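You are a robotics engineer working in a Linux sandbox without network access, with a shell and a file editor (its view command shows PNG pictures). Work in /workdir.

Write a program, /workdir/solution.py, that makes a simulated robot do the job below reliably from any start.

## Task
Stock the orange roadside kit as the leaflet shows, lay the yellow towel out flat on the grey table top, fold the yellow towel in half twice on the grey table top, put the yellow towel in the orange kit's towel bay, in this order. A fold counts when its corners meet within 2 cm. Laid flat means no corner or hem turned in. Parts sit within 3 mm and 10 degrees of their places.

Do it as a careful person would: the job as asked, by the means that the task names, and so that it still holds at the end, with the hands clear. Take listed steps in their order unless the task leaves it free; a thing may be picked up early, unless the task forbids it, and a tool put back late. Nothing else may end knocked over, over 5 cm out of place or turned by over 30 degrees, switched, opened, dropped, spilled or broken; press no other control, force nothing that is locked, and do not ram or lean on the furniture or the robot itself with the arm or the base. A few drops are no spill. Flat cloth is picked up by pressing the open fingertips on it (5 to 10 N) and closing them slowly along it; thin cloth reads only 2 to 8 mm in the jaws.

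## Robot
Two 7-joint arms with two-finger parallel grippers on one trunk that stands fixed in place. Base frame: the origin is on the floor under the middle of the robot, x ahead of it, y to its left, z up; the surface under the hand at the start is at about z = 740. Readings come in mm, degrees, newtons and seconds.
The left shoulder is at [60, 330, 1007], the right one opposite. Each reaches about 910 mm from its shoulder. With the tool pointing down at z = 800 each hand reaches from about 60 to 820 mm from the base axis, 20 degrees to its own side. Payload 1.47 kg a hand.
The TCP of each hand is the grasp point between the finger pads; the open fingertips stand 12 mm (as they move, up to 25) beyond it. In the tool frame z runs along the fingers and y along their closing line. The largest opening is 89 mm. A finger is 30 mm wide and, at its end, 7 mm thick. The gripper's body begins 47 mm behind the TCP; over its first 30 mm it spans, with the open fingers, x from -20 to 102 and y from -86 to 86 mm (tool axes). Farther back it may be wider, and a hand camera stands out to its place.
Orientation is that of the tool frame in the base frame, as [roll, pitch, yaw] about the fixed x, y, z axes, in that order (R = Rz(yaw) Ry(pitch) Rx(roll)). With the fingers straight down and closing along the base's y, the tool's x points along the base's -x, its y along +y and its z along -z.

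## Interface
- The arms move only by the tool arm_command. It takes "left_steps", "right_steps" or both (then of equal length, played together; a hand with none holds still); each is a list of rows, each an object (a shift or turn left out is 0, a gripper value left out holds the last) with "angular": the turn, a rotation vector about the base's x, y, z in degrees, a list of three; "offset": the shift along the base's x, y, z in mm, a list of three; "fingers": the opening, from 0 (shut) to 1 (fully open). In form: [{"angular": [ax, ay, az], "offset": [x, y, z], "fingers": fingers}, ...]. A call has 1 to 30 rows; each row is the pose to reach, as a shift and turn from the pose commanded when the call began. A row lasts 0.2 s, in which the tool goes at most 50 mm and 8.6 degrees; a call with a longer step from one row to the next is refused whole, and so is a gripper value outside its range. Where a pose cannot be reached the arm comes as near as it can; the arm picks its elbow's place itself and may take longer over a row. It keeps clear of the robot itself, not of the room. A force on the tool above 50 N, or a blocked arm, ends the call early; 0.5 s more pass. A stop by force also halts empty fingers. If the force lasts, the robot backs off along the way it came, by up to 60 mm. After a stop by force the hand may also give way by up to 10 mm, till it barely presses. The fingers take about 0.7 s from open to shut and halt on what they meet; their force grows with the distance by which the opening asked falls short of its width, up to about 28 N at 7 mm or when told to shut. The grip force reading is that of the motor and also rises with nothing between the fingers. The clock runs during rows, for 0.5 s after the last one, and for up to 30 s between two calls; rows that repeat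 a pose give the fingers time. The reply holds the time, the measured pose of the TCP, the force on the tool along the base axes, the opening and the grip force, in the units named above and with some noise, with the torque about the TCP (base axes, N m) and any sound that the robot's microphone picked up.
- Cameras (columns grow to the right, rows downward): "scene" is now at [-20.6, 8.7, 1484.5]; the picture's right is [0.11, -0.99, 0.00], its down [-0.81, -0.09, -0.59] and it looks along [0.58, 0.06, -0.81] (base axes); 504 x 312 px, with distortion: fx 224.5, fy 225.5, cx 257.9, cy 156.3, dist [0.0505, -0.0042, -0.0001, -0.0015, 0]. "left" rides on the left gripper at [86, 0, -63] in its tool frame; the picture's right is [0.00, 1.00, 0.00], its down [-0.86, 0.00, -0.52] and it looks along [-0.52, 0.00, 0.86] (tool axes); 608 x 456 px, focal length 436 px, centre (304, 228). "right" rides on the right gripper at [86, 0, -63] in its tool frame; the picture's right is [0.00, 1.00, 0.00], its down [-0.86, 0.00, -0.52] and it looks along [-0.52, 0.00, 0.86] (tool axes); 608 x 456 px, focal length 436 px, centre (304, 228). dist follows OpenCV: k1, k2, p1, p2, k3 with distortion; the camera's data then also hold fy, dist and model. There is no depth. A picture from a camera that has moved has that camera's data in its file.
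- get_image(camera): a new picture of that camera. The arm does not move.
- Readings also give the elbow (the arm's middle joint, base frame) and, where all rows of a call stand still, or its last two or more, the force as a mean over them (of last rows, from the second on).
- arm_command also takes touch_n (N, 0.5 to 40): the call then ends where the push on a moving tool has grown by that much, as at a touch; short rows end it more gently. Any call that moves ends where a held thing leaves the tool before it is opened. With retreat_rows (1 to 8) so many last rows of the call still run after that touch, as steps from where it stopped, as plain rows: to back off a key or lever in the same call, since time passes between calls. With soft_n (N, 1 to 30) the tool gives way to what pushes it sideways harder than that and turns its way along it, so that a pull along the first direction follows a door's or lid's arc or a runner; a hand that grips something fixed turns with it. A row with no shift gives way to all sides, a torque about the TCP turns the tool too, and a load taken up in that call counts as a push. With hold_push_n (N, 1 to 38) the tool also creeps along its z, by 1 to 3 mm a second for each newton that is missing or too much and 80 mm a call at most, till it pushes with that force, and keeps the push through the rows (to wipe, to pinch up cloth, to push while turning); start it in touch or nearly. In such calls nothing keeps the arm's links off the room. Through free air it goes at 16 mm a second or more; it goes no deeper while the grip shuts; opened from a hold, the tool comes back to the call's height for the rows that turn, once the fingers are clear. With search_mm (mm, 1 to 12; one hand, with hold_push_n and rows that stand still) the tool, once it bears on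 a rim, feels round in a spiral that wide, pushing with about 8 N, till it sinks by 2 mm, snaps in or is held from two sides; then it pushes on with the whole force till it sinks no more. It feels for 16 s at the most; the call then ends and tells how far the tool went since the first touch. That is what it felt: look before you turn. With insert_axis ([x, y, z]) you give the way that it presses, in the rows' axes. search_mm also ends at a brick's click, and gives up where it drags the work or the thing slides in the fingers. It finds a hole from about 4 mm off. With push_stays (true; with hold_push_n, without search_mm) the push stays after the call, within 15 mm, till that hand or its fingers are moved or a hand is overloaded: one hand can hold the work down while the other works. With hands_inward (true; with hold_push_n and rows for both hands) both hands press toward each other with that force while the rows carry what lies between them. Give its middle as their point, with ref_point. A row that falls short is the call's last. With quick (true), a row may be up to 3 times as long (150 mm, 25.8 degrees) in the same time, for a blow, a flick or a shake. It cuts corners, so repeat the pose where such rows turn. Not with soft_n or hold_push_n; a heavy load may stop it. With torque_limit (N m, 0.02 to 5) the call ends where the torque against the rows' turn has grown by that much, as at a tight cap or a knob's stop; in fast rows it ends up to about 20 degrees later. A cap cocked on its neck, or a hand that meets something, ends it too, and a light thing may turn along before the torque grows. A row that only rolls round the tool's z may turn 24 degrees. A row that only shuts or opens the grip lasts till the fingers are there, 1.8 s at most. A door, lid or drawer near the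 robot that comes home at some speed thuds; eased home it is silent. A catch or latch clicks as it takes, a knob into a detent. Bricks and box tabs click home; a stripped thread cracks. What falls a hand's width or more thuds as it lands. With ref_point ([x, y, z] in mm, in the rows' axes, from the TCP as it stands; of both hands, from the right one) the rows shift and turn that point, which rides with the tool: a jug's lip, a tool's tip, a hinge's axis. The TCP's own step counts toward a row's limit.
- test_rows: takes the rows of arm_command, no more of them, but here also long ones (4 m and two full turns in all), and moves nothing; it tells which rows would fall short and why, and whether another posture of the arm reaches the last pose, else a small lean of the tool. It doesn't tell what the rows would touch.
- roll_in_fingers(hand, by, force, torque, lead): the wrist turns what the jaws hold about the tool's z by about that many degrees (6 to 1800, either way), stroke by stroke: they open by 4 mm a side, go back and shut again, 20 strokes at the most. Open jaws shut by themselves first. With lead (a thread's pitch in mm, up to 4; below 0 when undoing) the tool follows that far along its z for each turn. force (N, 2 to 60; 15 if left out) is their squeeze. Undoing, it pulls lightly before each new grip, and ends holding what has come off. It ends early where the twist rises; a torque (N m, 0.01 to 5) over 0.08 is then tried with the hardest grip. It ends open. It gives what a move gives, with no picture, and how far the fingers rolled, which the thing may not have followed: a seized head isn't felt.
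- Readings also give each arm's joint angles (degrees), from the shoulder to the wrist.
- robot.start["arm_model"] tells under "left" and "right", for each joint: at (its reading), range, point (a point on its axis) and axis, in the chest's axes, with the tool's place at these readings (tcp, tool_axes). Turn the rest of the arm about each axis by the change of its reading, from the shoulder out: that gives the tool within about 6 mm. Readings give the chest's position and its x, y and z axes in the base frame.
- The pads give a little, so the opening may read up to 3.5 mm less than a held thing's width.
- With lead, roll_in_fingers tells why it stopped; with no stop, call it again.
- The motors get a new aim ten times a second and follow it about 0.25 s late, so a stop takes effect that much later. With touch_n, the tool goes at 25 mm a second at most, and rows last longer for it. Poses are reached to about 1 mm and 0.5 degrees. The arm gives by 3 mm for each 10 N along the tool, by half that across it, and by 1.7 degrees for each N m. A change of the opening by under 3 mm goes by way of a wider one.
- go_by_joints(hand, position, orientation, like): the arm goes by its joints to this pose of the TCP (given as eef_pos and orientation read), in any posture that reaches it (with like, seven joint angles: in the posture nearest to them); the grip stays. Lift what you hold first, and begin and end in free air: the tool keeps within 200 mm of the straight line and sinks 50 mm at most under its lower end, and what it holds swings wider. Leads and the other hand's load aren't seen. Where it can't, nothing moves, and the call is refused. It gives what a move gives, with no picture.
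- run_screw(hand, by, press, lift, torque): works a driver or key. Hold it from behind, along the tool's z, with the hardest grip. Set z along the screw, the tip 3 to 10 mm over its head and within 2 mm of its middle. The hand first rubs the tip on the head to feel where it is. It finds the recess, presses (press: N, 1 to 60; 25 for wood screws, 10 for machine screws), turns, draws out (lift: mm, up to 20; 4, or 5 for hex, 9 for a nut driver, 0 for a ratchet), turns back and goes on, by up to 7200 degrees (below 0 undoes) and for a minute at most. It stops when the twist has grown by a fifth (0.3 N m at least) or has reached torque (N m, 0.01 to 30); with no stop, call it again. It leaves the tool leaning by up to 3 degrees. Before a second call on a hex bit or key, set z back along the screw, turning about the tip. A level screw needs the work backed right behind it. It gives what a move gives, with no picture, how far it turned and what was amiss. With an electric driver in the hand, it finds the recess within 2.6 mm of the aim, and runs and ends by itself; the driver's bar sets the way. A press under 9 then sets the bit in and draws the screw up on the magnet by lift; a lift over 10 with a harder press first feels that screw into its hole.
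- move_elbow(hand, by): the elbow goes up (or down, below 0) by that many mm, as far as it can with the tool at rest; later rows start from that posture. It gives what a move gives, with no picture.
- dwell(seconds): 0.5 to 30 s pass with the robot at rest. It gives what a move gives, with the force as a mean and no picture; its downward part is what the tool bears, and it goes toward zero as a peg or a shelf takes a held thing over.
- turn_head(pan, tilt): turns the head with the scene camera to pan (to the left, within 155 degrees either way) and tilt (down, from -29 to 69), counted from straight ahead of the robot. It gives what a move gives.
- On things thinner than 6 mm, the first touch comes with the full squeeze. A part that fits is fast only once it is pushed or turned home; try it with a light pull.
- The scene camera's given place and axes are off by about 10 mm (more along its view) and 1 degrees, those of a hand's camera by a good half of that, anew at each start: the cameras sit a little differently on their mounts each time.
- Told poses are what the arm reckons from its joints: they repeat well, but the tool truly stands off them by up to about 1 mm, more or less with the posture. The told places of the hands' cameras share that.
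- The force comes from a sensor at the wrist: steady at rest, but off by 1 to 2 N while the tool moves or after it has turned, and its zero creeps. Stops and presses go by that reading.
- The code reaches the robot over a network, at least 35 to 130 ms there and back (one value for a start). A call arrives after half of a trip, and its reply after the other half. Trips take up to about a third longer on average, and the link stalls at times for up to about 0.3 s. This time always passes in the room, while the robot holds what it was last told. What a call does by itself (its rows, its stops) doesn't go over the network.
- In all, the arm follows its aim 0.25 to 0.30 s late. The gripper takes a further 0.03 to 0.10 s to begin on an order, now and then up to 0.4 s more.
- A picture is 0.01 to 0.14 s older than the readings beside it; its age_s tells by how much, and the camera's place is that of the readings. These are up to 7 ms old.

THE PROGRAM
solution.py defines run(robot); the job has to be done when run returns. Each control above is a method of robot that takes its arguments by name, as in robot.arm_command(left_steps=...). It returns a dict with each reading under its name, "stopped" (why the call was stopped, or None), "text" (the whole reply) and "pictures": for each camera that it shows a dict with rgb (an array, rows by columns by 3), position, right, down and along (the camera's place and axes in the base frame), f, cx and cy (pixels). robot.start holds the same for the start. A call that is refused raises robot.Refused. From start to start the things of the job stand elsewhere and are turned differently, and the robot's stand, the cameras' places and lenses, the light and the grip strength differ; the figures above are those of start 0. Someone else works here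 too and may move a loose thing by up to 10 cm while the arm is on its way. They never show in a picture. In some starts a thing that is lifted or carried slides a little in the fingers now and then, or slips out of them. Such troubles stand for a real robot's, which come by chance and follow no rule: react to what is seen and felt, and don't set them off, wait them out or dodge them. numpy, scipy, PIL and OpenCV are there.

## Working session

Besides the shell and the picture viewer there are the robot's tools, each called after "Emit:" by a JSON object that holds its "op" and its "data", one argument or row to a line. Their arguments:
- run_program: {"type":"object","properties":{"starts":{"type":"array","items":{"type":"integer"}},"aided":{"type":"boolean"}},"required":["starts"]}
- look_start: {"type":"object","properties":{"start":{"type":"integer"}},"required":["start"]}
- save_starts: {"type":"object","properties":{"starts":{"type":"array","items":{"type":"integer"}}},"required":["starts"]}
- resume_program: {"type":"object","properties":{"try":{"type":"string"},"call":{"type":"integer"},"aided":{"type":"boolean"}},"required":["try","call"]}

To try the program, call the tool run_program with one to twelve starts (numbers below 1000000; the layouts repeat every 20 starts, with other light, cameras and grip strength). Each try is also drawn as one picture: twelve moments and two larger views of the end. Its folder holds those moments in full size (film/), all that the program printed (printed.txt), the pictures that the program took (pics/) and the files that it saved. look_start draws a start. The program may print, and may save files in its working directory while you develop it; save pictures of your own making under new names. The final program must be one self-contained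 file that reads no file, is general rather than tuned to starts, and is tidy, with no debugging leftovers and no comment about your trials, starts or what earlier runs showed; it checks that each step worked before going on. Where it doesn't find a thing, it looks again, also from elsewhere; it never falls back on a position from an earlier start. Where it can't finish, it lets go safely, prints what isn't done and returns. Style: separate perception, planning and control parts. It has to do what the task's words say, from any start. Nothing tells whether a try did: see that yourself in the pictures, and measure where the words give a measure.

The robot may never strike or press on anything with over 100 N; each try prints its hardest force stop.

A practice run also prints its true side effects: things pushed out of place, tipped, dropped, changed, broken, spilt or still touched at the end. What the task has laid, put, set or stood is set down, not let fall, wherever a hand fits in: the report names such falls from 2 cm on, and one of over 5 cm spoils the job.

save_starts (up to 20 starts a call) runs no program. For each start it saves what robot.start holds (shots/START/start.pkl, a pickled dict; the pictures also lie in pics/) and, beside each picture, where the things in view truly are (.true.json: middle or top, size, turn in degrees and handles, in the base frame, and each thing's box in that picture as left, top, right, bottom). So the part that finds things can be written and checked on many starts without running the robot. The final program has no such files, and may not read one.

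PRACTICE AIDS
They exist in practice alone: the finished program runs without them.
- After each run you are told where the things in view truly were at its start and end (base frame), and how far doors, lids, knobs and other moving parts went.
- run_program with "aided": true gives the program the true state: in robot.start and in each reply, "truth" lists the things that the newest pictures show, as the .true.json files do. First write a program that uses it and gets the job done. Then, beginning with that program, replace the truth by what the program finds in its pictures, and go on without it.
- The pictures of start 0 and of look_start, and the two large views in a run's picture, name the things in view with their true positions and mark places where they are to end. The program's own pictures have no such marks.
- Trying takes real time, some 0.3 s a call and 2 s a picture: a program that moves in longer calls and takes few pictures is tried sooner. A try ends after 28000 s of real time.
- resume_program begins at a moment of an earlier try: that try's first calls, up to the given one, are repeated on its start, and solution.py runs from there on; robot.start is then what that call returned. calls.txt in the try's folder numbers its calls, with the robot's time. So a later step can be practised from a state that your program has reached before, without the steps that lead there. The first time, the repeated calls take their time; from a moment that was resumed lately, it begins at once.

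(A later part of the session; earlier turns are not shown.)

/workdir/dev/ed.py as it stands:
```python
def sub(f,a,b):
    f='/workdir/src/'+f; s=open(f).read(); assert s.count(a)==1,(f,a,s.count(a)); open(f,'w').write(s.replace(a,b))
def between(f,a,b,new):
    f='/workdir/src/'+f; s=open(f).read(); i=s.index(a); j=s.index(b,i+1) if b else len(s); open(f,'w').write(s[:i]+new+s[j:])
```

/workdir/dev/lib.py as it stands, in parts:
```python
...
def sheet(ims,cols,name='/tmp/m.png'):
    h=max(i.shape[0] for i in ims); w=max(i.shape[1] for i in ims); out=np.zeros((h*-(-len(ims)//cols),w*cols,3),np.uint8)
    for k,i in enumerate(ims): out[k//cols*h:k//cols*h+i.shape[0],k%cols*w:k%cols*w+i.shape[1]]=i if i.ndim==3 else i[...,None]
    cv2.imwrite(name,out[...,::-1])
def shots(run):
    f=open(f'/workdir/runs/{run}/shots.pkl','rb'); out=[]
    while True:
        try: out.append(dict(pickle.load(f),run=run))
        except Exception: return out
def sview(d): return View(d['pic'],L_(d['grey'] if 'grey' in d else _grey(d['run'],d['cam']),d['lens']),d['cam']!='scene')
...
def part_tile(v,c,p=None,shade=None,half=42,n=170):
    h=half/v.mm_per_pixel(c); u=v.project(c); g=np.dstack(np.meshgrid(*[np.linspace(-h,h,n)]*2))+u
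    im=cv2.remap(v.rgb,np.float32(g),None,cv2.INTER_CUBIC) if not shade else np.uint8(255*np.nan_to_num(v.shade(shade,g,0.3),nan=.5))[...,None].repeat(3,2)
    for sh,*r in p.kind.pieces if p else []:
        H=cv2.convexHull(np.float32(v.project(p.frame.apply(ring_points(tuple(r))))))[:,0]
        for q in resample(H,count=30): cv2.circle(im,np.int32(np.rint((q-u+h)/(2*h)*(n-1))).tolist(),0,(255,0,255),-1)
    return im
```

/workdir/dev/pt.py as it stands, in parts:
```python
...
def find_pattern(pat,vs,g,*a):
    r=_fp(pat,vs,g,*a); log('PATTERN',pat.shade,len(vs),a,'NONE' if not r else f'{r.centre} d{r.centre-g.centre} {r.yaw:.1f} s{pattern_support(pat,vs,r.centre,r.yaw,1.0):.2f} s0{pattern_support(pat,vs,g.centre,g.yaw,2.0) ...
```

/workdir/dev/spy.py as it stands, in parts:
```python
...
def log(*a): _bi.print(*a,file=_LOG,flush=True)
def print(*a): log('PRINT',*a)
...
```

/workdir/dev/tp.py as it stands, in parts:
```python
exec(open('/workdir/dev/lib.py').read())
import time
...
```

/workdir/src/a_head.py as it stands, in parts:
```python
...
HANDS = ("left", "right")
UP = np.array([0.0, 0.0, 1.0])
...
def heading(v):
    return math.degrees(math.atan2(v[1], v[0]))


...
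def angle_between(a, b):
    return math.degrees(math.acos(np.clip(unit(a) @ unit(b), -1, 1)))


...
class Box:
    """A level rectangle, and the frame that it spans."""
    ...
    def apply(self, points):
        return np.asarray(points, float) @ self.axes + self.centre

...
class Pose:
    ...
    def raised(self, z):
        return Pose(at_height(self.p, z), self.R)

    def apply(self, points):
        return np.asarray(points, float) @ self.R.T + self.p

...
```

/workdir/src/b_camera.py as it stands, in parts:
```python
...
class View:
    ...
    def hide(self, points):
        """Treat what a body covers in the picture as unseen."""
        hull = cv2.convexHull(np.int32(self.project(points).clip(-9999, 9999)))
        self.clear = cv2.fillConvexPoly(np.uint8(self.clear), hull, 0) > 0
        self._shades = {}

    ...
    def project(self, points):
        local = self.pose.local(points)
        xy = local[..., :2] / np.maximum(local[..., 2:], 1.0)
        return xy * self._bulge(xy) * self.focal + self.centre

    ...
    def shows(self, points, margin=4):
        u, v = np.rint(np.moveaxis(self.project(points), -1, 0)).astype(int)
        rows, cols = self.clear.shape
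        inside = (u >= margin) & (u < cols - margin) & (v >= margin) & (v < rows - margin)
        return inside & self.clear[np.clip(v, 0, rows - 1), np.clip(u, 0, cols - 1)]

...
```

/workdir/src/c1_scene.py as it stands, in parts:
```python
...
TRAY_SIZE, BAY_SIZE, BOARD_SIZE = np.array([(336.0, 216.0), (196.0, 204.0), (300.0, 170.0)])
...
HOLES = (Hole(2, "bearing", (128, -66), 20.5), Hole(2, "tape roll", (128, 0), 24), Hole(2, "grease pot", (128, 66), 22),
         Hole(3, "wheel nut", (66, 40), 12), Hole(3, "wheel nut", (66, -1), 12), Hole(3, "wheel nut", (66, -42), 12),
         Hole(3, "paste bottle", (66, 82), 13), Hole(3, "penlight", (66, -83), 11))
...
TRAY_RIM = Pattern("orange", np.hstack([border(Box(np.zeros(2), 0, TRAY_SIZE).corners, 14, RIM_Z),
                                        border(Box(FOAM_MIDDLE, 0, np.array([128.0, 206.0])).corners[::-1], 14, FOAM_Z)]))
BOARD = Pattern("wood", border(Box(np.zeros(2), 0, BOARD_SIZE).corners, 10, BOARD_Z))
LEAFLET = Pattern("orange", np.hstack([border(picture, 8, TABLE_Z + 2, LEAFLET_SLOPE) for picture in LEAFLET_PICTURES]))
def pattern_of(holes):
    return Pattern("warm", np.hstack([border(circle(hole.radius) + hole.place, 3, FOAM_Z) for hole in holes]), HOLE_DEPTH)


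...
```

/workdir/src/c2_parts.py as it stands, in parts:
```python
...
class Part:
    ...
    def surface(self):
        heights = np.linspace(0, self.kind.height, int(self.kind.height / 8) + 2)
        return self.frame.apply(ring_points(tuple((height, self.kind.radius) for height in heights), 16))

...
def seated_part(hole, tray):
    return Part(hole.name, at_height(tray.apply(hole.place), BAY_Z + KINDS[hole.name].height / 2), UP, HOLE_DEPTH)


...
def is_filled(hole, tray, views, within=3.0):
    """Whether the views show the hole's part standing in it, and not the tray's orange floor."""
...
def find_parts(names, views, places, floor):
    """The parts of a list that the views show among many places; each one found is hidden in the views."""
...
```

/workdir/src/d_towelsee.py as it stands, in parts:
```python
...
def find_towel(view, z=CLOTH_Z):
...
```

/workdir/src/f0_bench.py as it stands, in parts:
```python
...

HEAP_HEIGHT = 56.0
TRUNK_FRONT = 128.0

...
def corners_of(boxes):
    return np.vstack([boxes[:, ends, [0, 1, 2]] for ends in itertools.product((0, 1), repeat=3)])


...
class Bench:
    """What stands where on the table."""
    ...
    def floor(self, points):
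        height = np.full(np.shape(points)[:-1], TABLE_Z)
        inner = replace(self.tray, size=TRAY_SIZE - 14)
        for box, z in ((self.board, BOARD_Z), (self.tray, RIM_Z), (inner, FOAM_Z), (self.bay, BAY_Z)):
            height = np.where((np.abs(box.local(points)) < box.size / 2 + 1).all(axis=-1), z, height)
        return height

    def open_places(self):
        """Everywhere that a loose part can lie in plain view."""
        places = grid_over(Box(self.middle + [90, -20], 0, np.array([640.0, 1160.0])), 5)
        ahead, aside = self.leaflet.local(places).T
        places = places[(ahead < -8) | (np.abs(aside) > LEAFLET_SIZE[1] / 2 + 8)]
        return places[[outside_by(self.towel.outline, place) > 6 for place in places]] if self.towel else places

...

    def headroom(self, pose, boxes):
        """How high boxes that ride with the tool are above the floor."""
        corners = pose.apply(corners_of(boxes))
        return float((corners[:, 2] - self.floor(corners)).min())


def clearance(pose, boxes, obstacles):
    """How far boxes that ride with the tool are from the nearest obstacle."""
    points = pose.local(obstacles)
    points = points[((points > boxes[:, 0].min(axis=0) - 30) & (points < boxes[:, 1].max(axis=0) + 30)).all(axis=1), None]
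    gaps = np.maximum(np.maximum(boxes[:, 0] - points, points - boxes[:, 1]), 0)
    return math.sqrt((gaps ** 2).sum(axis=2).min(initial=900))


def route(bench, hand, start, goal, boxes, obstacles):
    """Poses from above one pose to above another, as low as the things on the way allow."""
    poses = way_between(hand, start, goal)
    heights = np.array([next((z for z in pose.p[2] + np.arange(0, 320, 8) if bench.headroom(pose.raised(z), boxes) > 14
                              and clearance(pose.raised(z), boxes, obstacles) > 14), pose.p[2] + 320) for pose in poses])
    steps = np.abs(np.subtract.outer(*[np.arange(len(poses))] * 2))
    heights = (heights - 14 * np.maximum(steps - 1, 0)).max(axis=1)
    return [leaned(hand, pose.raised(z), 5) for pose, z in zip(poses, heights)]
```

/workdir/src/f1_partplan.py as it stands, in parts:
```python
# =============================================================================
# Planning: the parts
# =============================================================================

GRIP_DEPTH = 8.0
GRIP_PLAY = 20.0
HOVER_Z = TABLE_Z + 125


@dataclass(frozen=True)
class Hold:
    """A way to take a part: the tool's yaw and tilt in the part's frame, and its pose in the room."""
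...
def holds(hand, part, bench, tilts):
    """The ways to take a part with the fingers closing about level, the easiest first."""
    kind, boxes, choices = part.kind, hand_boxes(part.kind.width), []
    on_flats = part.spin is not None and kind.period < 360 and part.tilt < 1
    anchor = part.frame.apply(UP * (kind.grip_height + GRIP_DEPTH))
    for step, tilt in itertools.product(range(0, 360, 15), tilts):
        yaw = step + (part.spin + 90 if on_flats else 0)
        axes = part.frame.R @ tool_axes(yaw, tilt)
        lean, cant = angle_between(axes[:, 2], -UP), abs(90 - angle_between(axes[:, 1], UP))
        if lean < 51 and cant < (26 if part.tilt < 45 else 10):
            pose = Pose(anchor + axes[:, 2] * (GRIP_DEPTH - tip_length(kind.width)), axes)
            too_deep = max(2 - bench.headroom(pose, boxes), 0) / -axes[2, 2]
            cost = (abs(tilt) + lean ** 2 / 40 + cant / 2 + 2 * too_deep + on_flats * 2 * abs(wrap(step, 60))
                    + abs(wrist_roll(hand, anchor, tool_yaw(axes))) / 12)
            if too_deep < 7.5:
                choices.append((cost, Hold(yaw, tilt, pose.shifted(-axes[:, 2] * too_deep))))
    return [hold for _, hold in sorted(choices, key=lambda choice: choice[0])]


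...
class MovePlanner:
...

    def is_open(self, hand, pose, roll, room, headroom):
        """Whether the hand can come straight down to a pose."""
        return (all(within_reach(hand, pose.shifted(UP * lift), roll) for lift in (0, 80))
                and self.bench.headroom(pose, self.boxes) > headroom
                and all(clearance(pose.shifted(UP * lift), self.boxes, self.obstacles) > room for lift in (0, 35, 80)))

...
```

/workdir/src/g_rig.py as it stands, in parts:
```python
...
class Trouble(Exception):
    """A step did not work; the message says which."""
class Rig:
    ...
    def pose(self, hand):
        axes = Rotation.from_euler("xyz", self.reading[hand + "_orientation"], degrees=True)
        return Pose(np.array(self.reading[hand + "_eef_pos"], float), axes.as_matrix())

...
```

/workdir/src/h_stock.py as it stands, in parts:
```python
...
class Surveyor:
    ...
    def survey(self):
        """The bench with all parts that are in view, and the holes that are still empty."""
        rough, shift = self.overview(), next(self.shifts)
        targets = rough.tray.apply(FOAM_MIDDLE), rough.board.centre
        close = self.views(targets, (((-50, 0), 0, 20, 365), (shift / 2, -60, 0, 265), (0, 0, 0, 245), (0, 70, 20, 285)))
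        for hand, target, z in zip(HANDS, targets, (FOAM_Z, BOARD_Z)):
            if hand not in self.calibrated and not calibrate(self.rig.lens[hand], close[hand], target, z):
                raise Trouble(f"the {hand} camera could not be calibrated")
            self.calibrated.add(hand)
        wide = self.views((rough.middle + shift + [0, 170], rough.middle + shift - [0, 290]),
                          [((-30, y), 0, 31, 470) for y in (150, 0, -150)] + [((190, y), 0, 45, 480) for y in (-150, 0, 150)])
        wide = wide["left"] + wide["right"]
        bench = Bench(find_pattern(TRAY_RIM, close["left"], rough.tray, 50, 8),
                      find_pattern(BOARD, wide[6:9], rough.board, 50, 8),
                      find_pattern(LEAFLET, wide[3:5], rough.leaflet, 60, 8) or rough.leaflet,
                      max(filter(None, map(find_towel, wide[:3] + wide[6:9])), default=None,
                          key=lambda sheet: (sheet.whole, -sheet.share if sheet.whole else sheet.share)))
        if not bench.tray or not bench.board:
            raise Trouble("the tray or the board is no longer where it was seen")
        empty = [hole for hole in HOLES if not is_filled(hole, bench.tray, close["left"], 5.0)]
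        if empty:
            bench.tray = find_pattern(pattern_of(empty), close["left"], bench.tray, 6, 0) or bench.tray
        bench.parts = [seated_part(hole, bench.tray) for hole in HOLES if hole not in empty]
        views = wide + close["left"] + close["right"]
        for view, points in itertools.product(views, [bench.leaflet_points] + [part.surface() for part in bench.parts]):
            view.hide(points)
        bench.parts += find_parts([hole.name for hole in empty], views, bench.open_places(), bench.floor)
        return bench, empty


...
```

```bash
cd /workdir && python3 dev/pl.py 039_start143 43 53; grep "bearing" runs/039_start143/log.txt | cut -c1-150 | sed -n 7,9p; python3 dev/pl.py 039_start151 43 53;  grep "bearing" runs/039_start151/log.txt | cut -c1-150 | sed -n 7,9p; python3 dev/pl.py 039_start147 43 58;  grep "bearing" runs/039_start147/log.txt | cut -c1-150 | sed -n 7,9p
```

```text
  # 43 get_image right 
< inspect:right @ 43 bearing [ 548.3 -103.9  755.1] t15 h97 s0.50 spinNone TRUE e[0.3 1.1 0.1] t16 y-11.0
MOVE right bearing [547.6 -98.4 775. ] y97 l15 r55 -> [551.8 -70.5 770.7] y58 l0 r30 
> pick
  # 44 arm 76.5 140 r p[538.5,-94.3,930.5] F[-0.8,0.5,0.0] w88.8  
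  # 45 arm 78.6 142 r p[379.4,-520.6,1040.1] F[-1.1,-0.8,0.4] w88.8  
  # 46 go_ 80.3 143 r p[380.2,-519.8,1039.8] F[-1.3,-0.5,0.0] w88.8  
  # 47 arm 83.7 146 r p[547.8,-98.1,871.6] F[-1.0,-0.5,-0.3] w88.8  
  # 48 get_image right 
THERE True bearing 1 0.0 0.45 [-0.8 -2.8 -4.2]  TRUE e[0.3 1.1 0.1] t16 y-11.0
  # 49 arm 85.3 149 r p[547.8,-98.5,871.8] F[-0.8,-0.3,0.1] w57.0  
  # 50 arm 86.6 150 r p[547.2,-98.4,801.6] F[-0.8,-0.1,0.1] w57.0  
  # 51 arm 88.5 151 r p[547.2,-98.9,774.5] F[-0.1,0.1,-0.1] w57.0 touch=5.0  
  # 52 arm 90.0 152 r p[547.6,-98.3,775.4] F[0.2,-0.1,0.1] w0.0  
< pick TROUBLE the bearing is not in the fingers
  # 53 arm 91.6 154 r p[547.7,-98.5,775.3] F[0.0,0.0,0.1] w57.4  
   S bearing [586.3 -67.8 746.9] t0 h0 s0.37 spinNone
< inspect:left @ 99 bearing [589.2 -67.7 749.9] t0 h0 s0.56 spinNone TRUE e[ 0.2  0.3 -0.1] t0 y4.0
MOVE left bearing [589.2 -67.7 770.6] y-30 l0 r7 -> [600.1 339.4 779.7] y0 l0 r-1 FINAL
  # 43 get_image right 
< inspect:right @ 43 bearing [ 371.6 -404.3  749.3] t0 h0 s0.52 spinNone TRUE e[-0.4 -0.3 -0.7] t0 y-124.0
MOVE right bearing [ 371.6 -404.3  769.9] y-15 l0 r-2 -> [401.8 133.9 770.7] y54 l0 r-0 
> pick
  # 44 arm 68.9 131 r p[373.8,-392.3,930.4] F[0.1,0.0,-0.5] w88.8  
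  # 45 arm 70.9 134 r p[380.0,-519.8,1040.2] F[-0.1,0.3,-0.9] w88.8  
  # 46 go_ 74.2 136 r p[380.1,-520.2,1040.2] F[-0.1,0.5,-0.9] w88.8  
  # 47 arm 76.3 138 r p[370.6,-404.6,914.0] F[0.1,0.6,-0.8] w88.8  
  # 48 get_image right 
THERE True bearing 1 0.0 0.41 [ 0.5  0.3 -0.5]  TRUE e[-0.4 -0.3 -0.7] t0 y-124.0
  # 49 arm 77.8 140 r p[370.6,-404.8,914.1] F[0.1,0.4,-0.8] w56.8  
  # 50 arm 79.5 142 r p[371.6,-404.7,795.7] F[-0.4,0.4,-1.1] w56.8  
  # 51 arm 81.3 144 r p[371.4,-404.5,770.4] F[0.0,-0.1,0.3] w56.8 touch=5.0  
  # 52 arm 83.0 145 r p[371.3,-404.4,770.4] F[0.0,0.2,0.2] w0.0  
< pick TROUBLE the bearing is not in the fingers
  # 53 arm 84.6 147 r p[371.3,-404.4,770.4] F[0.2,0.1,0.2] w57.2  
   S bearing [ 347.  -331.3  749.8] t0 h0 s0.48 spinNone
< inspect:right @ 99 bearing [ 347.1 -329.4  749.3] t0 h0 s0.52 spinNone TRUE e[-0.9 -0.4 -0.7] t0 y-123.0
MOVE right bearing [ 347.1 -329.4  770. ] y0 l0 r-0 -> [401.7 134.  770.7] y54 l0 r0 
  # 43 get_image left 
< inspect:left @ 43 bearing [269.4 -36.  751. ] t0 h0 s0.53 spinNone TRUE e[-0.6  1.   1. ] t0 y64.0
MOVE left bearing [269.4 -36.  771.7] y-60 l0 r0 -> [549.1 289.5 779.7] y0 l0 r5 FINAL
> pick
  # 44 arm 68.8 119 l p[269.0,-35.8,865.4] F[0.3,-0.5,0.0] w88.8  
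  # 45 get_image left 
THERE True bearing 1 0.0 0.60 [ 2.  -1.7  4.8]  TRUE e[-0.6  1.   1. ] t0 y64.0
  # 46 arm 70.4 123 l p[269.0,-35.8,865.4] F[0.1,-0.7,0.0] w56.7  
  # 47 arm 71.7 124 l p[269.8,-35.8,797.1] F[0.3,-0.6,-0.1] w56.7  
  # 48 arm 73.5 126 l p[269.9,-35.9,771.5] F[-0.2,0.0,0.5] w56.7 touch=5.0  
  # 49 arm 75.5 128 l p[269.7,-35.9,771.5] F[0.2,0.6,0.3] w38.9  
< pick @ 49 
> insert
  # 50 arm 82.1 139 l p[549.2,289.6,805.6] F[0.0,0.1,-1.0] w38.9  
  # 51 get_image left 
  # 52 arm 83.6 143 l p[549.2,289.8,791.8] F[-0.1,0.2,-0.9] w38.9  
>> feel_down:left:3
  # 53 arm 85.2 145 l p[549.0,289.5,786.2] F[-1.4,-1.0,0.3] w37.2 touch=3.0 STOP 5
<< feel_down:left:3 @ 53 6.5
  # 54 arm 90.6 154 l p[545.7,288.6,787.6] F[0.9,0.1,0.9] w35.3 hold_=5.1 searc=5.0 STOP 3 (left hand): it sank and bears again, or is held from two sides; the commanded pose is now the measured one {'the left tool went since the 
< insert TROUBLE the bearing does not go into its hole
> set_down
  # 55 arm 91.8 156 l p[542.6,282.6,810.3] F[0.2,-2.0,0.1] w0.0 STOP 3 (left hand): the held thing left the tool; the commanded pose is now the measured one 
< set_down TROUBLE the bearing has slipped out of the fingers
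> feel_down:left:0
  # 56 arm 92.6 157 l p[543.8,284.5,810.6] F[-0.3,-0.3,0.2] w0.0 touch=3.0  
< feel_down:left:0 @ 56 0.3
  # 57 arm 94.2 158 l p[543.8,284.5,810.6] F[-0.2,-0.2,-0.1] w56.5  
  # 58 arm 95.6 159 l p[542.8,284.7,865.5] F[-0.5,0.5,0.0] w56.5  
PRINT Setback: the bearing does not go into its hole.
> put_down
< put_down @ 58 
PRINT Setback: the bearing does not go into its hole.
THERE True bearing 4 11.0 0.74 [-0.2  0.9  0.4] 
THERE True bearing 4 11.0 0.75 [0.1 0.6 0.2] 
```

```bash
cd /workdir && python3 dev/pl.py 039_start143 293 327 | grep -v "get_image\|^>"; grep -E "^< inspect.*nut|^MOVE.*nut" runs/039_start155/log.txt | sed -n 9,16p | cut -c1-170
```

```text
< inspect:right @ 293 wheel nut [ 354.  -317.5  749.7] t90 h-89 s0.59 spin120.0 TRUE e[ 0.   2.5 -0.3] t93 y3.0
MOVE right wheel nut [ 354.  -319.   767.2] y91 l0 r88 -> [ 351.6 -168.7  777.1] y-76 l0 r-105 
  # 294 arm 532.4 650 r p[354.0,-321.6,865.0] F[0.0,0.2,0.1] w88.8  
  # 295 arm 533.9 651 r p[354.2,-319.0,864.9] F[0.6,0.6,0.0] w88.8  
THERE True wheel nut 1 0.0 0.68 [-0.6 -3.9 -2.6]  TRUE e[ 0.   2.5 -0.3] t93 y3.0
  # 297 arm 535.4 654 r p[354.3,-319.1,865.0] F[0.6,0.7,-0.1] w39.6  
  # 298 arm 536.7 655 r p[354.1,-319.2,801.0] F[0.9,0.6,0.4] w39.6  
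  # 299 arm 538.7 656 r p[354.2,-319.4,766.7] F[-0.2,-0.2,0.0] w39.6 touch=5.0  
  # 300 arm 540.2 658 r p[354.2,-319.4,766.7] F[-0.3,-0.2,0.1] w21.8  
< pick @ 300 
  # 301 arm 546.1 664 r p[352.4,-180.3,794.6] F[-0.6,0.2,-0.5] w21.8  
  # 302 arm 547.8 666 r p[351.1,-169.0,786.9] F[-0.5,-0.2,-0.7] w21.8  
  # 303 arm 549.8 669 r p[351.8,-168.8,775.7] F[0.1,0.3,0.1] w21.8 touch=2.5 STOP 7
<< feel_down:right:12 @ 303 -1.4
< set_down @ 303 
  # 304 arm 551.3 670 r p[351.7,-168.8,775.7] F[0.2,0.1,-0.1] w40.3  
  # 305 arm 553.0 671 r p[350.9,-168.9,864.5] F[0.2,-0.5,-0.3] w40.3  
  # 306 arm 556.2 676 r p[354.6,-182.5,864.9] F[0.1,0.2,0.0] w88.8  
  # 308 arm 559.8 680 r p[362.3,-164.6,864.7] F[-0.1,-0.2,0.1] w88.8  
  # 310 arm 563.4 683 r p[343.0,-161.6,864.7] F[0.8,0.0,-0.1] w88.8  
< inspect:right @ 311 wheel nut [ 352.1 -168.6  758.4] t90 h105 s0.57 spin3.0 TRUE e[ 0.1  0.4 -0.6] t93 y-161.0
MOVE right wheel nut [ 351.7 -167.2  776.2] y105 l0 r76 -> [ 353.2 -169.5  777.3] y29 l0 r-0 
  # 312 arm 568.6 691 r p[351.2,-167.7,864.9] F[0.1,0.2,0.0] w88.8  
THERE True wheel nut 1 0.0 0.63 [-1.2  1.7  3.8]  TRUE e[ 0.1  0.4 -0.6] t93 y-161.0
  # 314 arm 570.1 693 r p[351.2,-167.7,864.9] F[0.3,0.0,0.0] w39.6  
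  # 315 arm 571.4 694 r p[351.6,-167.5,810.1] F[0.4,0.0,-0.4] w39.6  
  # 316 arm 573.5 696 r p[351.4,-167.2,776.4] F[-0.4,0.2,0.0] w39.6 touch=5.0  
  # 317 arm 574.9 697 r p[351.4,-167.2,776.5] F[-0.2,0.2,0.1] w21.8  
< pick @ 317 
  # 318 arm 578.8 702 r p[352.8,-170.0,786.9] F[-0.5,-0.2,-0.2] w21.8  
  # 319 arm 580.8 705 r p[353.5,-169.6,776.3] F[0.1,0.0,0.0] w21.8 touch=2.5 STOP 7
<< feel_down:right:12 @ 319 -1.0
< set_down @ 319 
  # 320 arm 582.1 706 r p[353.5,-169.6,776.2] F[-0.2,-0.2,-0.1] w39.6  
  # 321 arm 583.8 707 r p[353.0,-169.9,865.0] F[0.3,-0.4,-0.1] w39.6  
  # 322 arm 588.8 713 r p[343.2,-161.5,864.8] F[0.9,0.4,-0.1] w88.8  
  # 324 arm 592.4 717 r p[362.5,-164.6,864.4] F[-0.1,-0.1,0.2] w88.8  
  # 326 arm 596.1 721 r p[354.6,-181.9,864.5] F[0.3,0.1,-0.1] w88.8  
< inspect:right @ 327 wheel nut [ 353.  -170.1  758.8] t90 h28 s0.59 spin0.0 TRUE e[ 1.   0.9 -0.2] t93 y123.0
MOVE right wheel nut [ 354.3 -169.4  776.2] y28 l0 r-0 -> [ 353.2 -169.5  777. ] y29 l0 r-0 
< inspect:right @ 278 wheel nut [ 217.5 -292.1  749.8] t90 h-167 s0.66 spin183.0 TRUE e[-0.5 -0.1 -0.2] t93 y104.0
MOVE right wheel nut [ 219.4 -291.7  769.5] y13 l10 r-0 -> [303.3  43.2 770.2] y-48 l10 r-86 
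< inspect:right @ 294 wheel nut [301.5  44.4 749.7] t90 h133 s0.62 spin303.0 TRUE e[-0.5 -0.6 -0.3] t93 y43.0
MOVE right wheel nut [300.5  45.5 767.2] y133 l0 r75 -> [302.8  45.9 768.1] y57 l0 r-0 
< inspect:right @ 310 wheel nut [301.7  44.8 749.5] t90 h57 s0.65 spin0.0 TRUE e[-0.3 -0.2 -0.5] t93 y-33.0
MOVE right wheel nut [302.5  46.1 767.2] y57 l0 r-1 -> [302.8  45.9 768.3] y57 l0 r-0 
< inspect:right @ 326 wheel nut [301.6  44.8 749.9] t90 h56 s0.64 spin0.0 TRUE e[-0.4 -0.2 -0.1] t93 y-33.0
MOVE right wheel nut [302.5  46.1 767.2] y56 l0 r-1 -> [302.8  45.9 767.9] y57 l0 r0 
```

```bash
cd /workdir && python3 dev/pl.py 039_start141 287 301 | grep -v "get_image\|^>"| cut -c1-170; grep "S wheel" runs/039_start141/log.txt | tail -3; python3 dev/pl.py 039_start158 241 257 | grep -v "get_image\|^>" | cut -c1-170;  python3 dev/pl.py 039_start158 317 334 | grep -v "get_image\|^>" | cut -c1-170; for s in 145 147 151 152 158; do grep -B2 -h "searc=" runs/039_start$s/log.txt | sed -e 's/ o\[.*\] //; s/STOP.*measured one//; s/STOP.*//' | grep "#" | cut -c1-200; done
```

```text
< inspect:left @ 287 wheel nut [ 434.1 -195.5  756.1] t0 h0 s0.62 spin51.0 TRUE e[ 0.1 -0.5  1.1] t0 y81.0
MOVE left wheel nut [ 434.1 -195.5  774.8] y-39 l0 r16 -> [638.6 304.2 780.2] y-90 l0 r-87 FINAL
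  # 288 arm 563.5 767 l p[434.7,-196.0,865.6] F[-0.3,-0.1,0.1] w88.8  
THERE True wheel nut 1 0.0 0.65 [-1.2  1.1 -2.8]  TRUE e[ 0.1 -0.5  1.1] t0 y81.0
  # 290 arm 565.0 769 l p[434.6,-195.9,865.4] F[-0.3,-0.2,0.1] w40.4  
  # 291 arm 566.3 771 l p[434.3,-195.7,809.2] F[-0.1,-0.2,0.2] w40.4  
  # 292 arm 568.4 773 l p[434.3,-195.9,774.5] F[-0.1,0.2,0.0] w40.4 touch=5.0  
  # 293 arm 570.0 775 l p[434.5,-196.0,774.8] F[-0.3,0.0,0.0] w18.8  
< pick @ 293 
  # 294 arm 576.8 784 l p[616.0,248.8,806.3] F[-0.6,0.1,-0.6] w18.8  
  # 295 arm 578.6 787 l p[639.1,304.0,809.1] F[-0.5,0.0,-0.5] w18.8  
  # 297 arm 580.1 790 l p[639.1,303.7,795.2] F[-0.5,0.1,-0.5] w18.8  
  # 298 arm 582.2 793 l p[639.4,303.8,783.9] F[0.1,0.1,0.2] w18.8 touch=3.0 STOP 8
<< feel_down:left:3 @ 298 3.7
< insert @ 298 
  # 299 arm 583.7 795 l p[639.1,303.8,783.9] F[0.0,0.0,0.1] w40.0  
  # 300 arm 585.3 796 l p[639.0,304.3,864.8] F[-0.1,0.0,-0.3] w40.0  
  # 301 arm 586.8 798 l p[639.1,304.2,865.6] F[-0.2,0.1,0.1] w88.8  
   S wheel nut [638.3 305.6 762.3] t16 h113 s0.68 spinNone
   S wheel nut [638.1 305.1 762.7] t16 h117 s0.69 spinNone
   S wheel nut [638.9 343.8 766.7] t11 h-40 s0.48 spinNone
< inspect:left @ 241 wheel nut [528.7 -56.  755.4] t0 h0 s0.61 spin114.0 TRUE e[-0.3  1.   0.4] t0 y-156.0
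MOVE left wheel nut [528.7 -56.  774.2] y-36 l0 r3 -> [488.2 363.6 780.2] y91 l0 r86 FINAL
  # 242 arm 470.1 611 l p[519.5,-64.5,930.4] F[0.5,-0.5,0.1] w88.3  
  # 243 arm 472.7 614 l p[380.1,520.2,1040.0] F[0.0,0.1,-0.2] w88.3  
  # 244 go_ 476.1 617 l p[380.0,519.3,1040.3] F[-0.1,0.2,0.0] w88.3  
  # 245 arm 480.3 622 l p[528.5,-56.5,870.3] F[-0.3,0.0,-0.2] w88.3  
THERE True wheel nut 1 0.0 0.65 [-1.5  1.3 -3.6]  TRUE e[-0.3  1.   0.4] t0 y-156.0
  # 247 arm 481.8 624 l p[528.5,-56.2,870.5] F[-0.2,-0.1,-0.1] w39.6  
  # 248 arm 483.0 625 l p[528.1,-56.5,807.5] F[-0.3,0.1,-0.2] w39.6  
  # 249 arm 485.0 627 l p[529.3,-56.2,774.0] F[0.0,-0.2,0.0] w39.6 touch=5.0  
  # 250 arm 486.5 629 l p[529.3,-56.1,773.9] F[0.2,0.0,0.0] w18.9  
< pick @ 250 
  # 251 arm 493.1 639 l p[487.6,363.7,809.6] F[0.4,-0.2,-0.3] w18.9  
  # 253 arm 494.6 642 l p[488.1,363.6,795.1] F[0.3,0.0,-0.5] w18.9  
  # 254 arm 496.9 645 l p[488.4,363.8,783.0] F[-0.1,0.0,-0.1] w18.9 touch=3.0 STOP 8
<< feel_down:left:3 @ 254 2.8
< insert @ 254 
  # 255 arm 498.3 648 l p[488.5,363.8,783.0] F[-0.1,0.0,0.1] w40.0  
  # 256 arm 499.9 650 l p[488.4,363.6,864.7] F[0.1,-0.3,-0.4] w40.0  
  # 257 arm 501.4 651 l p[487.7,363.6,865.2] F[-0.1,0.0,0.1] w88.8  
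< inspect:left @ 317 wheel nut [500.4 -52.  755.3] t0 h0 s0.62 spin54.0 TRUE e[-0.6  1.   0.3] t0 y-99.0
MOVE left wheel nut [500.4 -52.  774. ] y-36 l0 r5 -> [487.8 363.2 780.2] y91 l0 r86 FINAL
  # 318 arm 585.8 770 l p[492.4,-58.1,929.5] F[0.8,0.2,0.3] w88.8  
  # 319 arm 589.1 773 l p[381.2,518.8,1040.6] F[0.2,0.3,-0.1] w88.8  
  # 320 go_ 592.9 776 l p[379.7,519.7,1040.2] F[0.1,0.0,0.0] w88.8  
  # 321 arm 597.0 780 l p[500.0,-52.5,870.3] F[0.2,0.2,0.0] w88.8  
THERE True wheel nut 1 0.0 0.66 [-1.6  1.2 -3.7]  TRUE e[-0.6  1.   0.3] t0 y-99.0
  # 323 arm 598.4 783 l p[500.0,-52.1,870.3] F[0.0,0.3,0.2] w40.0  
  # 324 arm 599.6 785 l p[500.3,-52.4,808.4] F[-0.2,0.0,0.4] w40.5  
  # 325 arm 601.7 787 l p[500.2,-51.9,774.0] F[0.3,0.0,-0.1] w40.0 touch=5.0  
  # 326 arm 603.1 788 l p[500.3,-51.9,774.3] F[0.1,-0.2,0.2] w19.1  
< pick @ 326 
  # 327 arm 609.8 797 l p[487.9,363.2,808.9] F[0.4,-0.3,-0.5] w19.1  
  # 329 arm 611.3 800 l p[488.4,363.0,795.6] F[0.5,-0.1,-0.3] w19.1  
  # 330 arm 613.6 804 l p[488.1,363.0,783.0] F[-0.3,-0.1,-0.1] w19.1 touch=3.0 STOP 8
<< feel_down:left:3 @ 330 2.8
< insert @ 330 
  # 331 arm 615.0 805 l p[488.2,363.0,783.0] F[-0.3,-0.1,0.0] w40.0  
  # 332 arm 616.6 807 l p[487.5,362.8,865.6] F[-0.4,0.2,-0.2] w40.0  
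  # 333 arm 618.0 808 l p[487.8,362.7,865.4] F[-0.3,-0.1,-0.1] w88.8  
THERE True wheel nut 1 11.0 0.40 [-1.3  0.9  0.3]  TRUE e[ 0.8  3.2 -1.5] t28 y25.0
  # 217 arm 393.1 530 l p[489.7,372.6,830.7] F[-0.2,0.2,-0.6] w22.4 M[-0.03,-0.02,-0.01]touch=3.0 
  # 218 arm 411.1 562 l p[491.4,371.0,819.7] F[2.6,1.4,4.2] w22.4 M[0.18,-0.04,-0.01]hold_=5.3 searc=5.0  {'the left tool went since the first touch': [1.7, -1.7, -1.2]}
  # 53 arm 85.2 145 l p[549.0,289.5,786.2] F[-1.4,-1.0,0.3] w37.2 M[-0.03,0.1,0.01]touch=3.0 
  # 54 arm 90.6 154 l p[545.7,288.6,787.6] F[0.9,0.1,0.9] w35.3 M[-0.01,-0.01,0.0]hold_=5.1 searc=5.0  {'the left tool went since the first touch': [-3.5, -0.8, 1.0]}
  # 257 arm 429.9 571 l p[485.9,394.1,785.4] F[-0.1,0.3,-1.0] w18.9 M[-0.01,-0.03,0.0]touch=3.0 
  # 258 arm 437.2 584 l p[485.2,394.2,780.8] F[0.4,-0.1,-0.9] w18.9 M[-0.03,-0.06,-0.01]hold_=5.9 searc=5.0  {'the left tool went since the first touch': [-0.8, -0.1, 0.1]}
  # 127 arm 205.1 294 l p[649.6,287.2,785.9] F[0.7,0.4,0.1] w38.8 M[-0.08,0.07,0.0]touch=3.0 
  # 128 arm 210.8 302 l p[650.3,290.1,779.3] F[0.1,-0.8,0.9] w38.8 M[-0.06,0.03,-0.02]hold_=4.7 searc=5.0  {'the left tool went since the first touch': [0.5, 3.0, -6.5]}
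  # 327 arm 626.1 784 l p[538.7,222.5,829.4] F[-0.2,0.0,-0.6] w22.4 M[-0.01,-0.01,0.01]touch=3.0 
  # 328 arm 644.2 822 l p[544.0,221.4,819.4] F[-0.4,2.3,3.1] w22.4 M[0.14,0.01,0.01]hold_=5.1 searc=5.0  {'the left tool went since the first touch': [5.1, -0.9, -0.4]}
  # 83 arm 161.0 258 l p[550.4,340.7,784.8] F[0.1,0.1,-0.1] w38.4 M[0.04,-0.03,0.0]touch=3.0 
  # 84 arm 165.8 265 l p[548.5,339.3,779.4] F[-0.2,-0.1,0.7] w38.9 M[0.04,0.02,0.0]hold_=5.2 searc=5.0  {'the left tool went since the first touch': [-2.0, -1.4, -5.6]}
  # 114 arm 225.3 332 l p[549.5,406.6,784.6] F[-0.2,0.4,0.1] w46.0 M[-0.02,-0.02,0.0]touch=3.0 
  # 115 arm 229.4 338 l p[547.7,404.2,778.5] F[0.1,-0.3,0.1] w46.0 M[0.02,0.01,0.02]hold_=5.8 searc=5.0  {'the left tool went since the first touch': [-2.6, -2.2, -6.2]}
  # 418 arm 777.5 996 l p[488.5,322.2,830.3] F[0.2,-0.1,0.1] w22.3 M[0.02,-0.01,0.0]touch=3.0 
  # 419 arm 782.1 1009 l p[488.2,320.2,819.5] F[0.0,0.2,0.4] w22.3 M[0.02,-0.04,0.0]hold_=5.2 searc=5.0  {'the left tool went since the first touch': [-0.4, -2.0, -10.8]}
```

```bash
cd /workdir && cat > /tmp/t.py <<'E'
exec(open('/workdir/dev/lib.py').read())
import re
for s in (141,143,145,147,151,152,155,158):
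    L=open(f'runs/039_start{s}/log.txt').read(); print(s,[(m[1][-3:],m[2],m[3]) for m in re.finditer(r'MOVE left ([a-z ]+) \[[^\n]*-> \[.*?\] y(-?\d+)[^\n]*FINAL(?:(?!MOVE).)*?feel_down:left:3 @ \d+ (\S+)',L,re.S)].__repr__().replace("'",'').replace(', ',' '))
T=[]
for run,ns,c in (('039_start141',(296,302),(638,304,750)),('039_start158',(252,258,328),(488,363,750))):
    D=shots(run)
    for d in D:
        if d['n'] in ns: T.append(part_tile(sview(d),np.array(c)+[0,0,15],None,half=45,n=300))
    d=[d for d in D if d['cam']=='left'][2]; d['lens']=[d for d in D if d['cam']=='left'][-1]['lens']; T.append(part_tile(sview(d),np.array(c),None,half=45,n=300))
    if len(ns)==3: T.append(cv2.resize(next(d for d in D if d['n']==252)['pic']['rgb'],(300,225),interpolation=cv2.INTER_AREA))
sheet(T,4)
E
python3 /tmp/t.py
```

```text
141 [(ing 0 -0.6) (oll -45 -0.4) (pot -63 0.3) (nut 30 -0.0) (nut -90 3.7) (tle -69 0.6) (ght -15 1.0) (nut -24 3.9) (nut -30 3.4)]
143 [(ing 0 -0.7) (oll 15 -0.6) (pot -57 0.5) (nut 30 -0.3) (nut 90 -0.2) (tle -66 0.9) (ght 0 1.5)]
145 [(ing 0 0.9) (oll 15 1.3) (pot 124 5.2) (nut 31 0.9) (nut 91 1.0) (ght 0 11.5) (nut 91 1.2)]
147 [(ing 0 6.5) (oll -60 -1.3) (pot 58 2.0) (nut 31 5.2) (nut 91 -0.7) (nut -89 -0.5) (tle -65 1.3) (ght -15 3.2)]
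151 [(ing 0 6.2) (oll 0 0.1) (pot -54 -0.6) (nut 30 -0.0) (nut 90 0.1) (nut -90 3.3) (ght 0 1.0) (tle -63 0.2) (nut -24 0.1)]
152 [(ing 0 -0.5) (oll 0 -0.1) (pot -111 0.1) (nut 30 0.1) (nut -90 -0.2) (tle 114 -0.2) (ght -15 10.2) (nut -90 -0.0)]
155 [(ing 0 -0.7) (oll -15 -0.3) (pot 54 0.7) (nut -30 -0.3) (nut -90 -0.3) (ght -15 1.1) (tle 117 0.5)]
158 [(ing 0 5.1) (oll 15 5.9) (pot -101 0.5) (nut 31 -0.3) (nut 91 -0.2) (nut 91 2.8) (nut -36 2.8) (tle 118 -0.4) (ght 0 11.1)]
```

View /tmp/m.png

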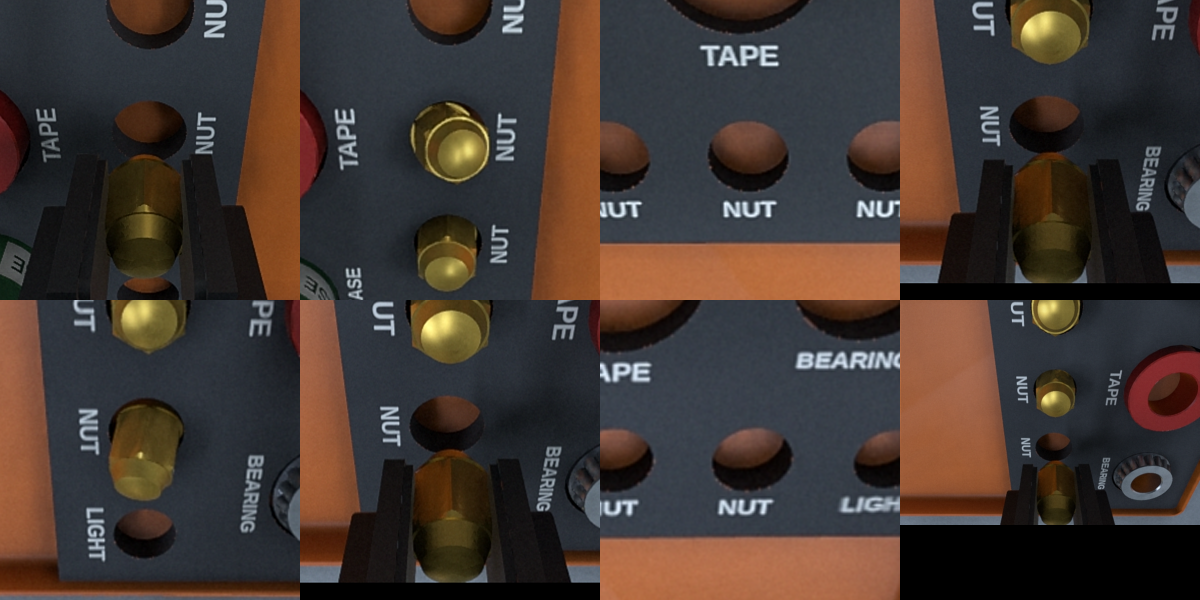

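```bash
cd /workdir && cat > /tmp/ed2.py <<'E'
exec(open('/workdir/dev/ed.py').read())
s=open('/workdir/src/f0_bench.py').read()
i=s.index('@dataclass\nclass Bench'); j=s.index('    def headroom'); k=s.index('def clearance')
bench=s[i:j].rstrip()+'\n'
s=s[:i]+'''def headroom(pose, boxes, bench):
    """How high boxes that ride with the tool are above the floor."""
    corners = pose.apply(corners_of(boxes))
    return float((corners[:, 2] - bench.floor(corners)).min())


'''+s[k:]
s=s.replace('HEAP_HEIGHT = 56.0\n','').replace('bench.headroom(pose.raised(z), boxes)','headroom(pose.raised(z), boxes, bench)')
open('/workdir/src/f0_bench.py','w').write(s)
f='f1_partplan.py'
sub(f,'bench.headroom(pose, boxes)','headroom(pose, boxes, bench)')
sub(f,'self.bench.headroom(pose, self.boxes) > headroom','headroom(pose, self.boxes, self.bench) > height')
sub(f,'roll, room, headroom):','roll, room, height):')
open('/workdir/src/d2_bench.py','w').write('''# =============================================================================
# Perception: the whole table
# =============================================================================

HEAP_HEIGHT = 56.0


'''+bench+'''

def read_bench(rough, close, wide):
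    """The bench with all parts that each hand's close and wide views show, and the holes that are still empty."""
    sheets = filter(None, (find_towel(view) for hand in HANDS for view in wide[hand][:3]))
    bench = Bench(find_pattern(TRAY_RIM, close["left"], rough.tray, 50, 8),
                  find_pattern(BOARD, wide["right"][:3], rough.board, 50, 8),
                  find_pattern(LEAFLET, wide["left"][3:5], rough.leaflet, 60, 8) or rough.leaflet,
                  max(sheets, key=lambda sheet: (sheet.whole, -sheet.share if sheet.whole else sheet.share), default=None))
    if not bench.tray or not bench.board:
        return None, None
    empty = [hole for hole in HOLES if not is_filled(hole, bench.tray, close["left"])]
    if empty:
        bench.tray = find_pattern(pattern_of(empty), close["left"], bench.tray, 6, 0) or bench.tray
    bench.parts = [seated_part(hole, bench.tray) for hole in HOLES if hole not in empty]
    views = [view for hand in HANDS for view in wide[hand] + close[hand]]
    for view, points in itertools.product(views, [bench.leaflet_points] + [part.surface() for part in bench.parts]):
        view.hide(points)
    bench.parts += find_parts([hole.name for hole in empty], views, bench.open_places(), bench.floor)
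    return bench, empty


''')
import os; os.rename('/workdir/src/d_towelsee.py','/workdir/src/d1_towelsee.py')
between('h_stock.py','''        wide = wide["left"] + wide["right"]''','''

# ====''','''        bench, empty = read_bench(rough, close, wide)
        if not bench:
            raise Trouble("the tray or the board is no longer where it was seen")
        return bench, empty
''')
E
python3 /tmp/ed2.py; cat >> dev/lib.py <<'E'
def surveys(run,D=None):
    "yields (n, rough, close, wide, shots)"
    D=D or shots(run); G=[]
    for d in D:
        if d['stack']==['survey']:
            if d['cam']=='scene' and (not G or G[-1][-1]['cam']!='scene'): G.append([])
            G[-1].append(d)
    L={d['cam']:d['lens'] for d in D}
    for g in G:
        if len(g)<21: continue
        V={h:[sview(dict(d,lens=L[h])) for d in g if d['cam']==h] for h in('left','right','scene')}
        f=lambda p,c,s:find_pattern(p,V['scene'][-1:],Box(np.array(c,float),0,s),330,36)
        rough=Bench(f(TRAY_RIM,(500,350),TRAY_SIZE),f(BOARD,(480,-260),BOARD_SIZE),f(LEAFLET,(720,50),(0,0)))
        yield g[0]['n'],rough,{h:V[h][:4] for h in HANDS},{h:V[h][4:] for h in HANDS},g
def ptext(p): return 'NONE' if not p else f"{p.name} {p.centre} t{p.tilt:.0f} h{heading(p.axis):.0f} s{p.score:.2f}"
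E
cat > /tmp/t.py <<'E'
exec(open('/workdir/dev/lib.py').read())
n,rough,close,wide,g=next(surveys('039_start145'))
_f=fit_part
def fit_part(name,*a):
    r=_f(name,*a)
    if 'bottle' in name: print(a[1],ptext(r))
    return r
B,e=read_bench(rough,close,wide); print(B.leaflet)
c=np.array([618,74,774.]); T=[]
for v in [v for h in HANDS for v in wide[h]+close[h]]:
    u=v.project(c)
    if 0<u[0]<608 and 0<u[1]<456: print(v.pose.p,round(angle_between(v.pose.p-c,UP)),v.shows([c-20*UP,c+10*UP])); T+=[part_tile(v,c,None,half=70),part_tile(v,c,None,'gold',half=70)]
sheet(T,8)
E
python3 /tmp/t.py
```

```text
[ 592.2 -221.2] paste bottle [ 588.4 -224.6  766.7] t167 h44 s0.26
[617.2  78.8] paste bottle [616.4  77.  769. ] t0 h0 s0.38
[ 302.2 -206.2] NONE
[ 582.2 -291.2] paste bottle [ 575.4 -290.7  777.4] t21 h172 s0.16
[447.2 233.8] NONE
[332.2 218.8] NONE
[357.2  58.8] NONE
[442.2 128.8] NONE
[382.2  68.8] paste bottle [378.5  93.3 753.1] t90 h77 s0.14
[407.2 123.8] NONE
[467.2 173.8] paste bottle [458.2 151.8 749.4] t90 h-83 s0.16
[462.2 203.8] NONE
[312.2  48.8] NONE
[397.2  83.8] paste bottle [378.5  93.3 753.1] t90 h77 s0.14
Box(centre=array([693.7,  63.7]), yaw=np.float64(7.321479443206041), size=(0, 0))
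[ 465.7  156.6 1209.8] 22 [ True  True]
[ 465.9  307.  1209.6] 33 [ True  True]
[ 462.3 -149.6 1214.3] 32 [ True  True]
[ 462.6    0.1 1214.2] 21 [ True  True]
```

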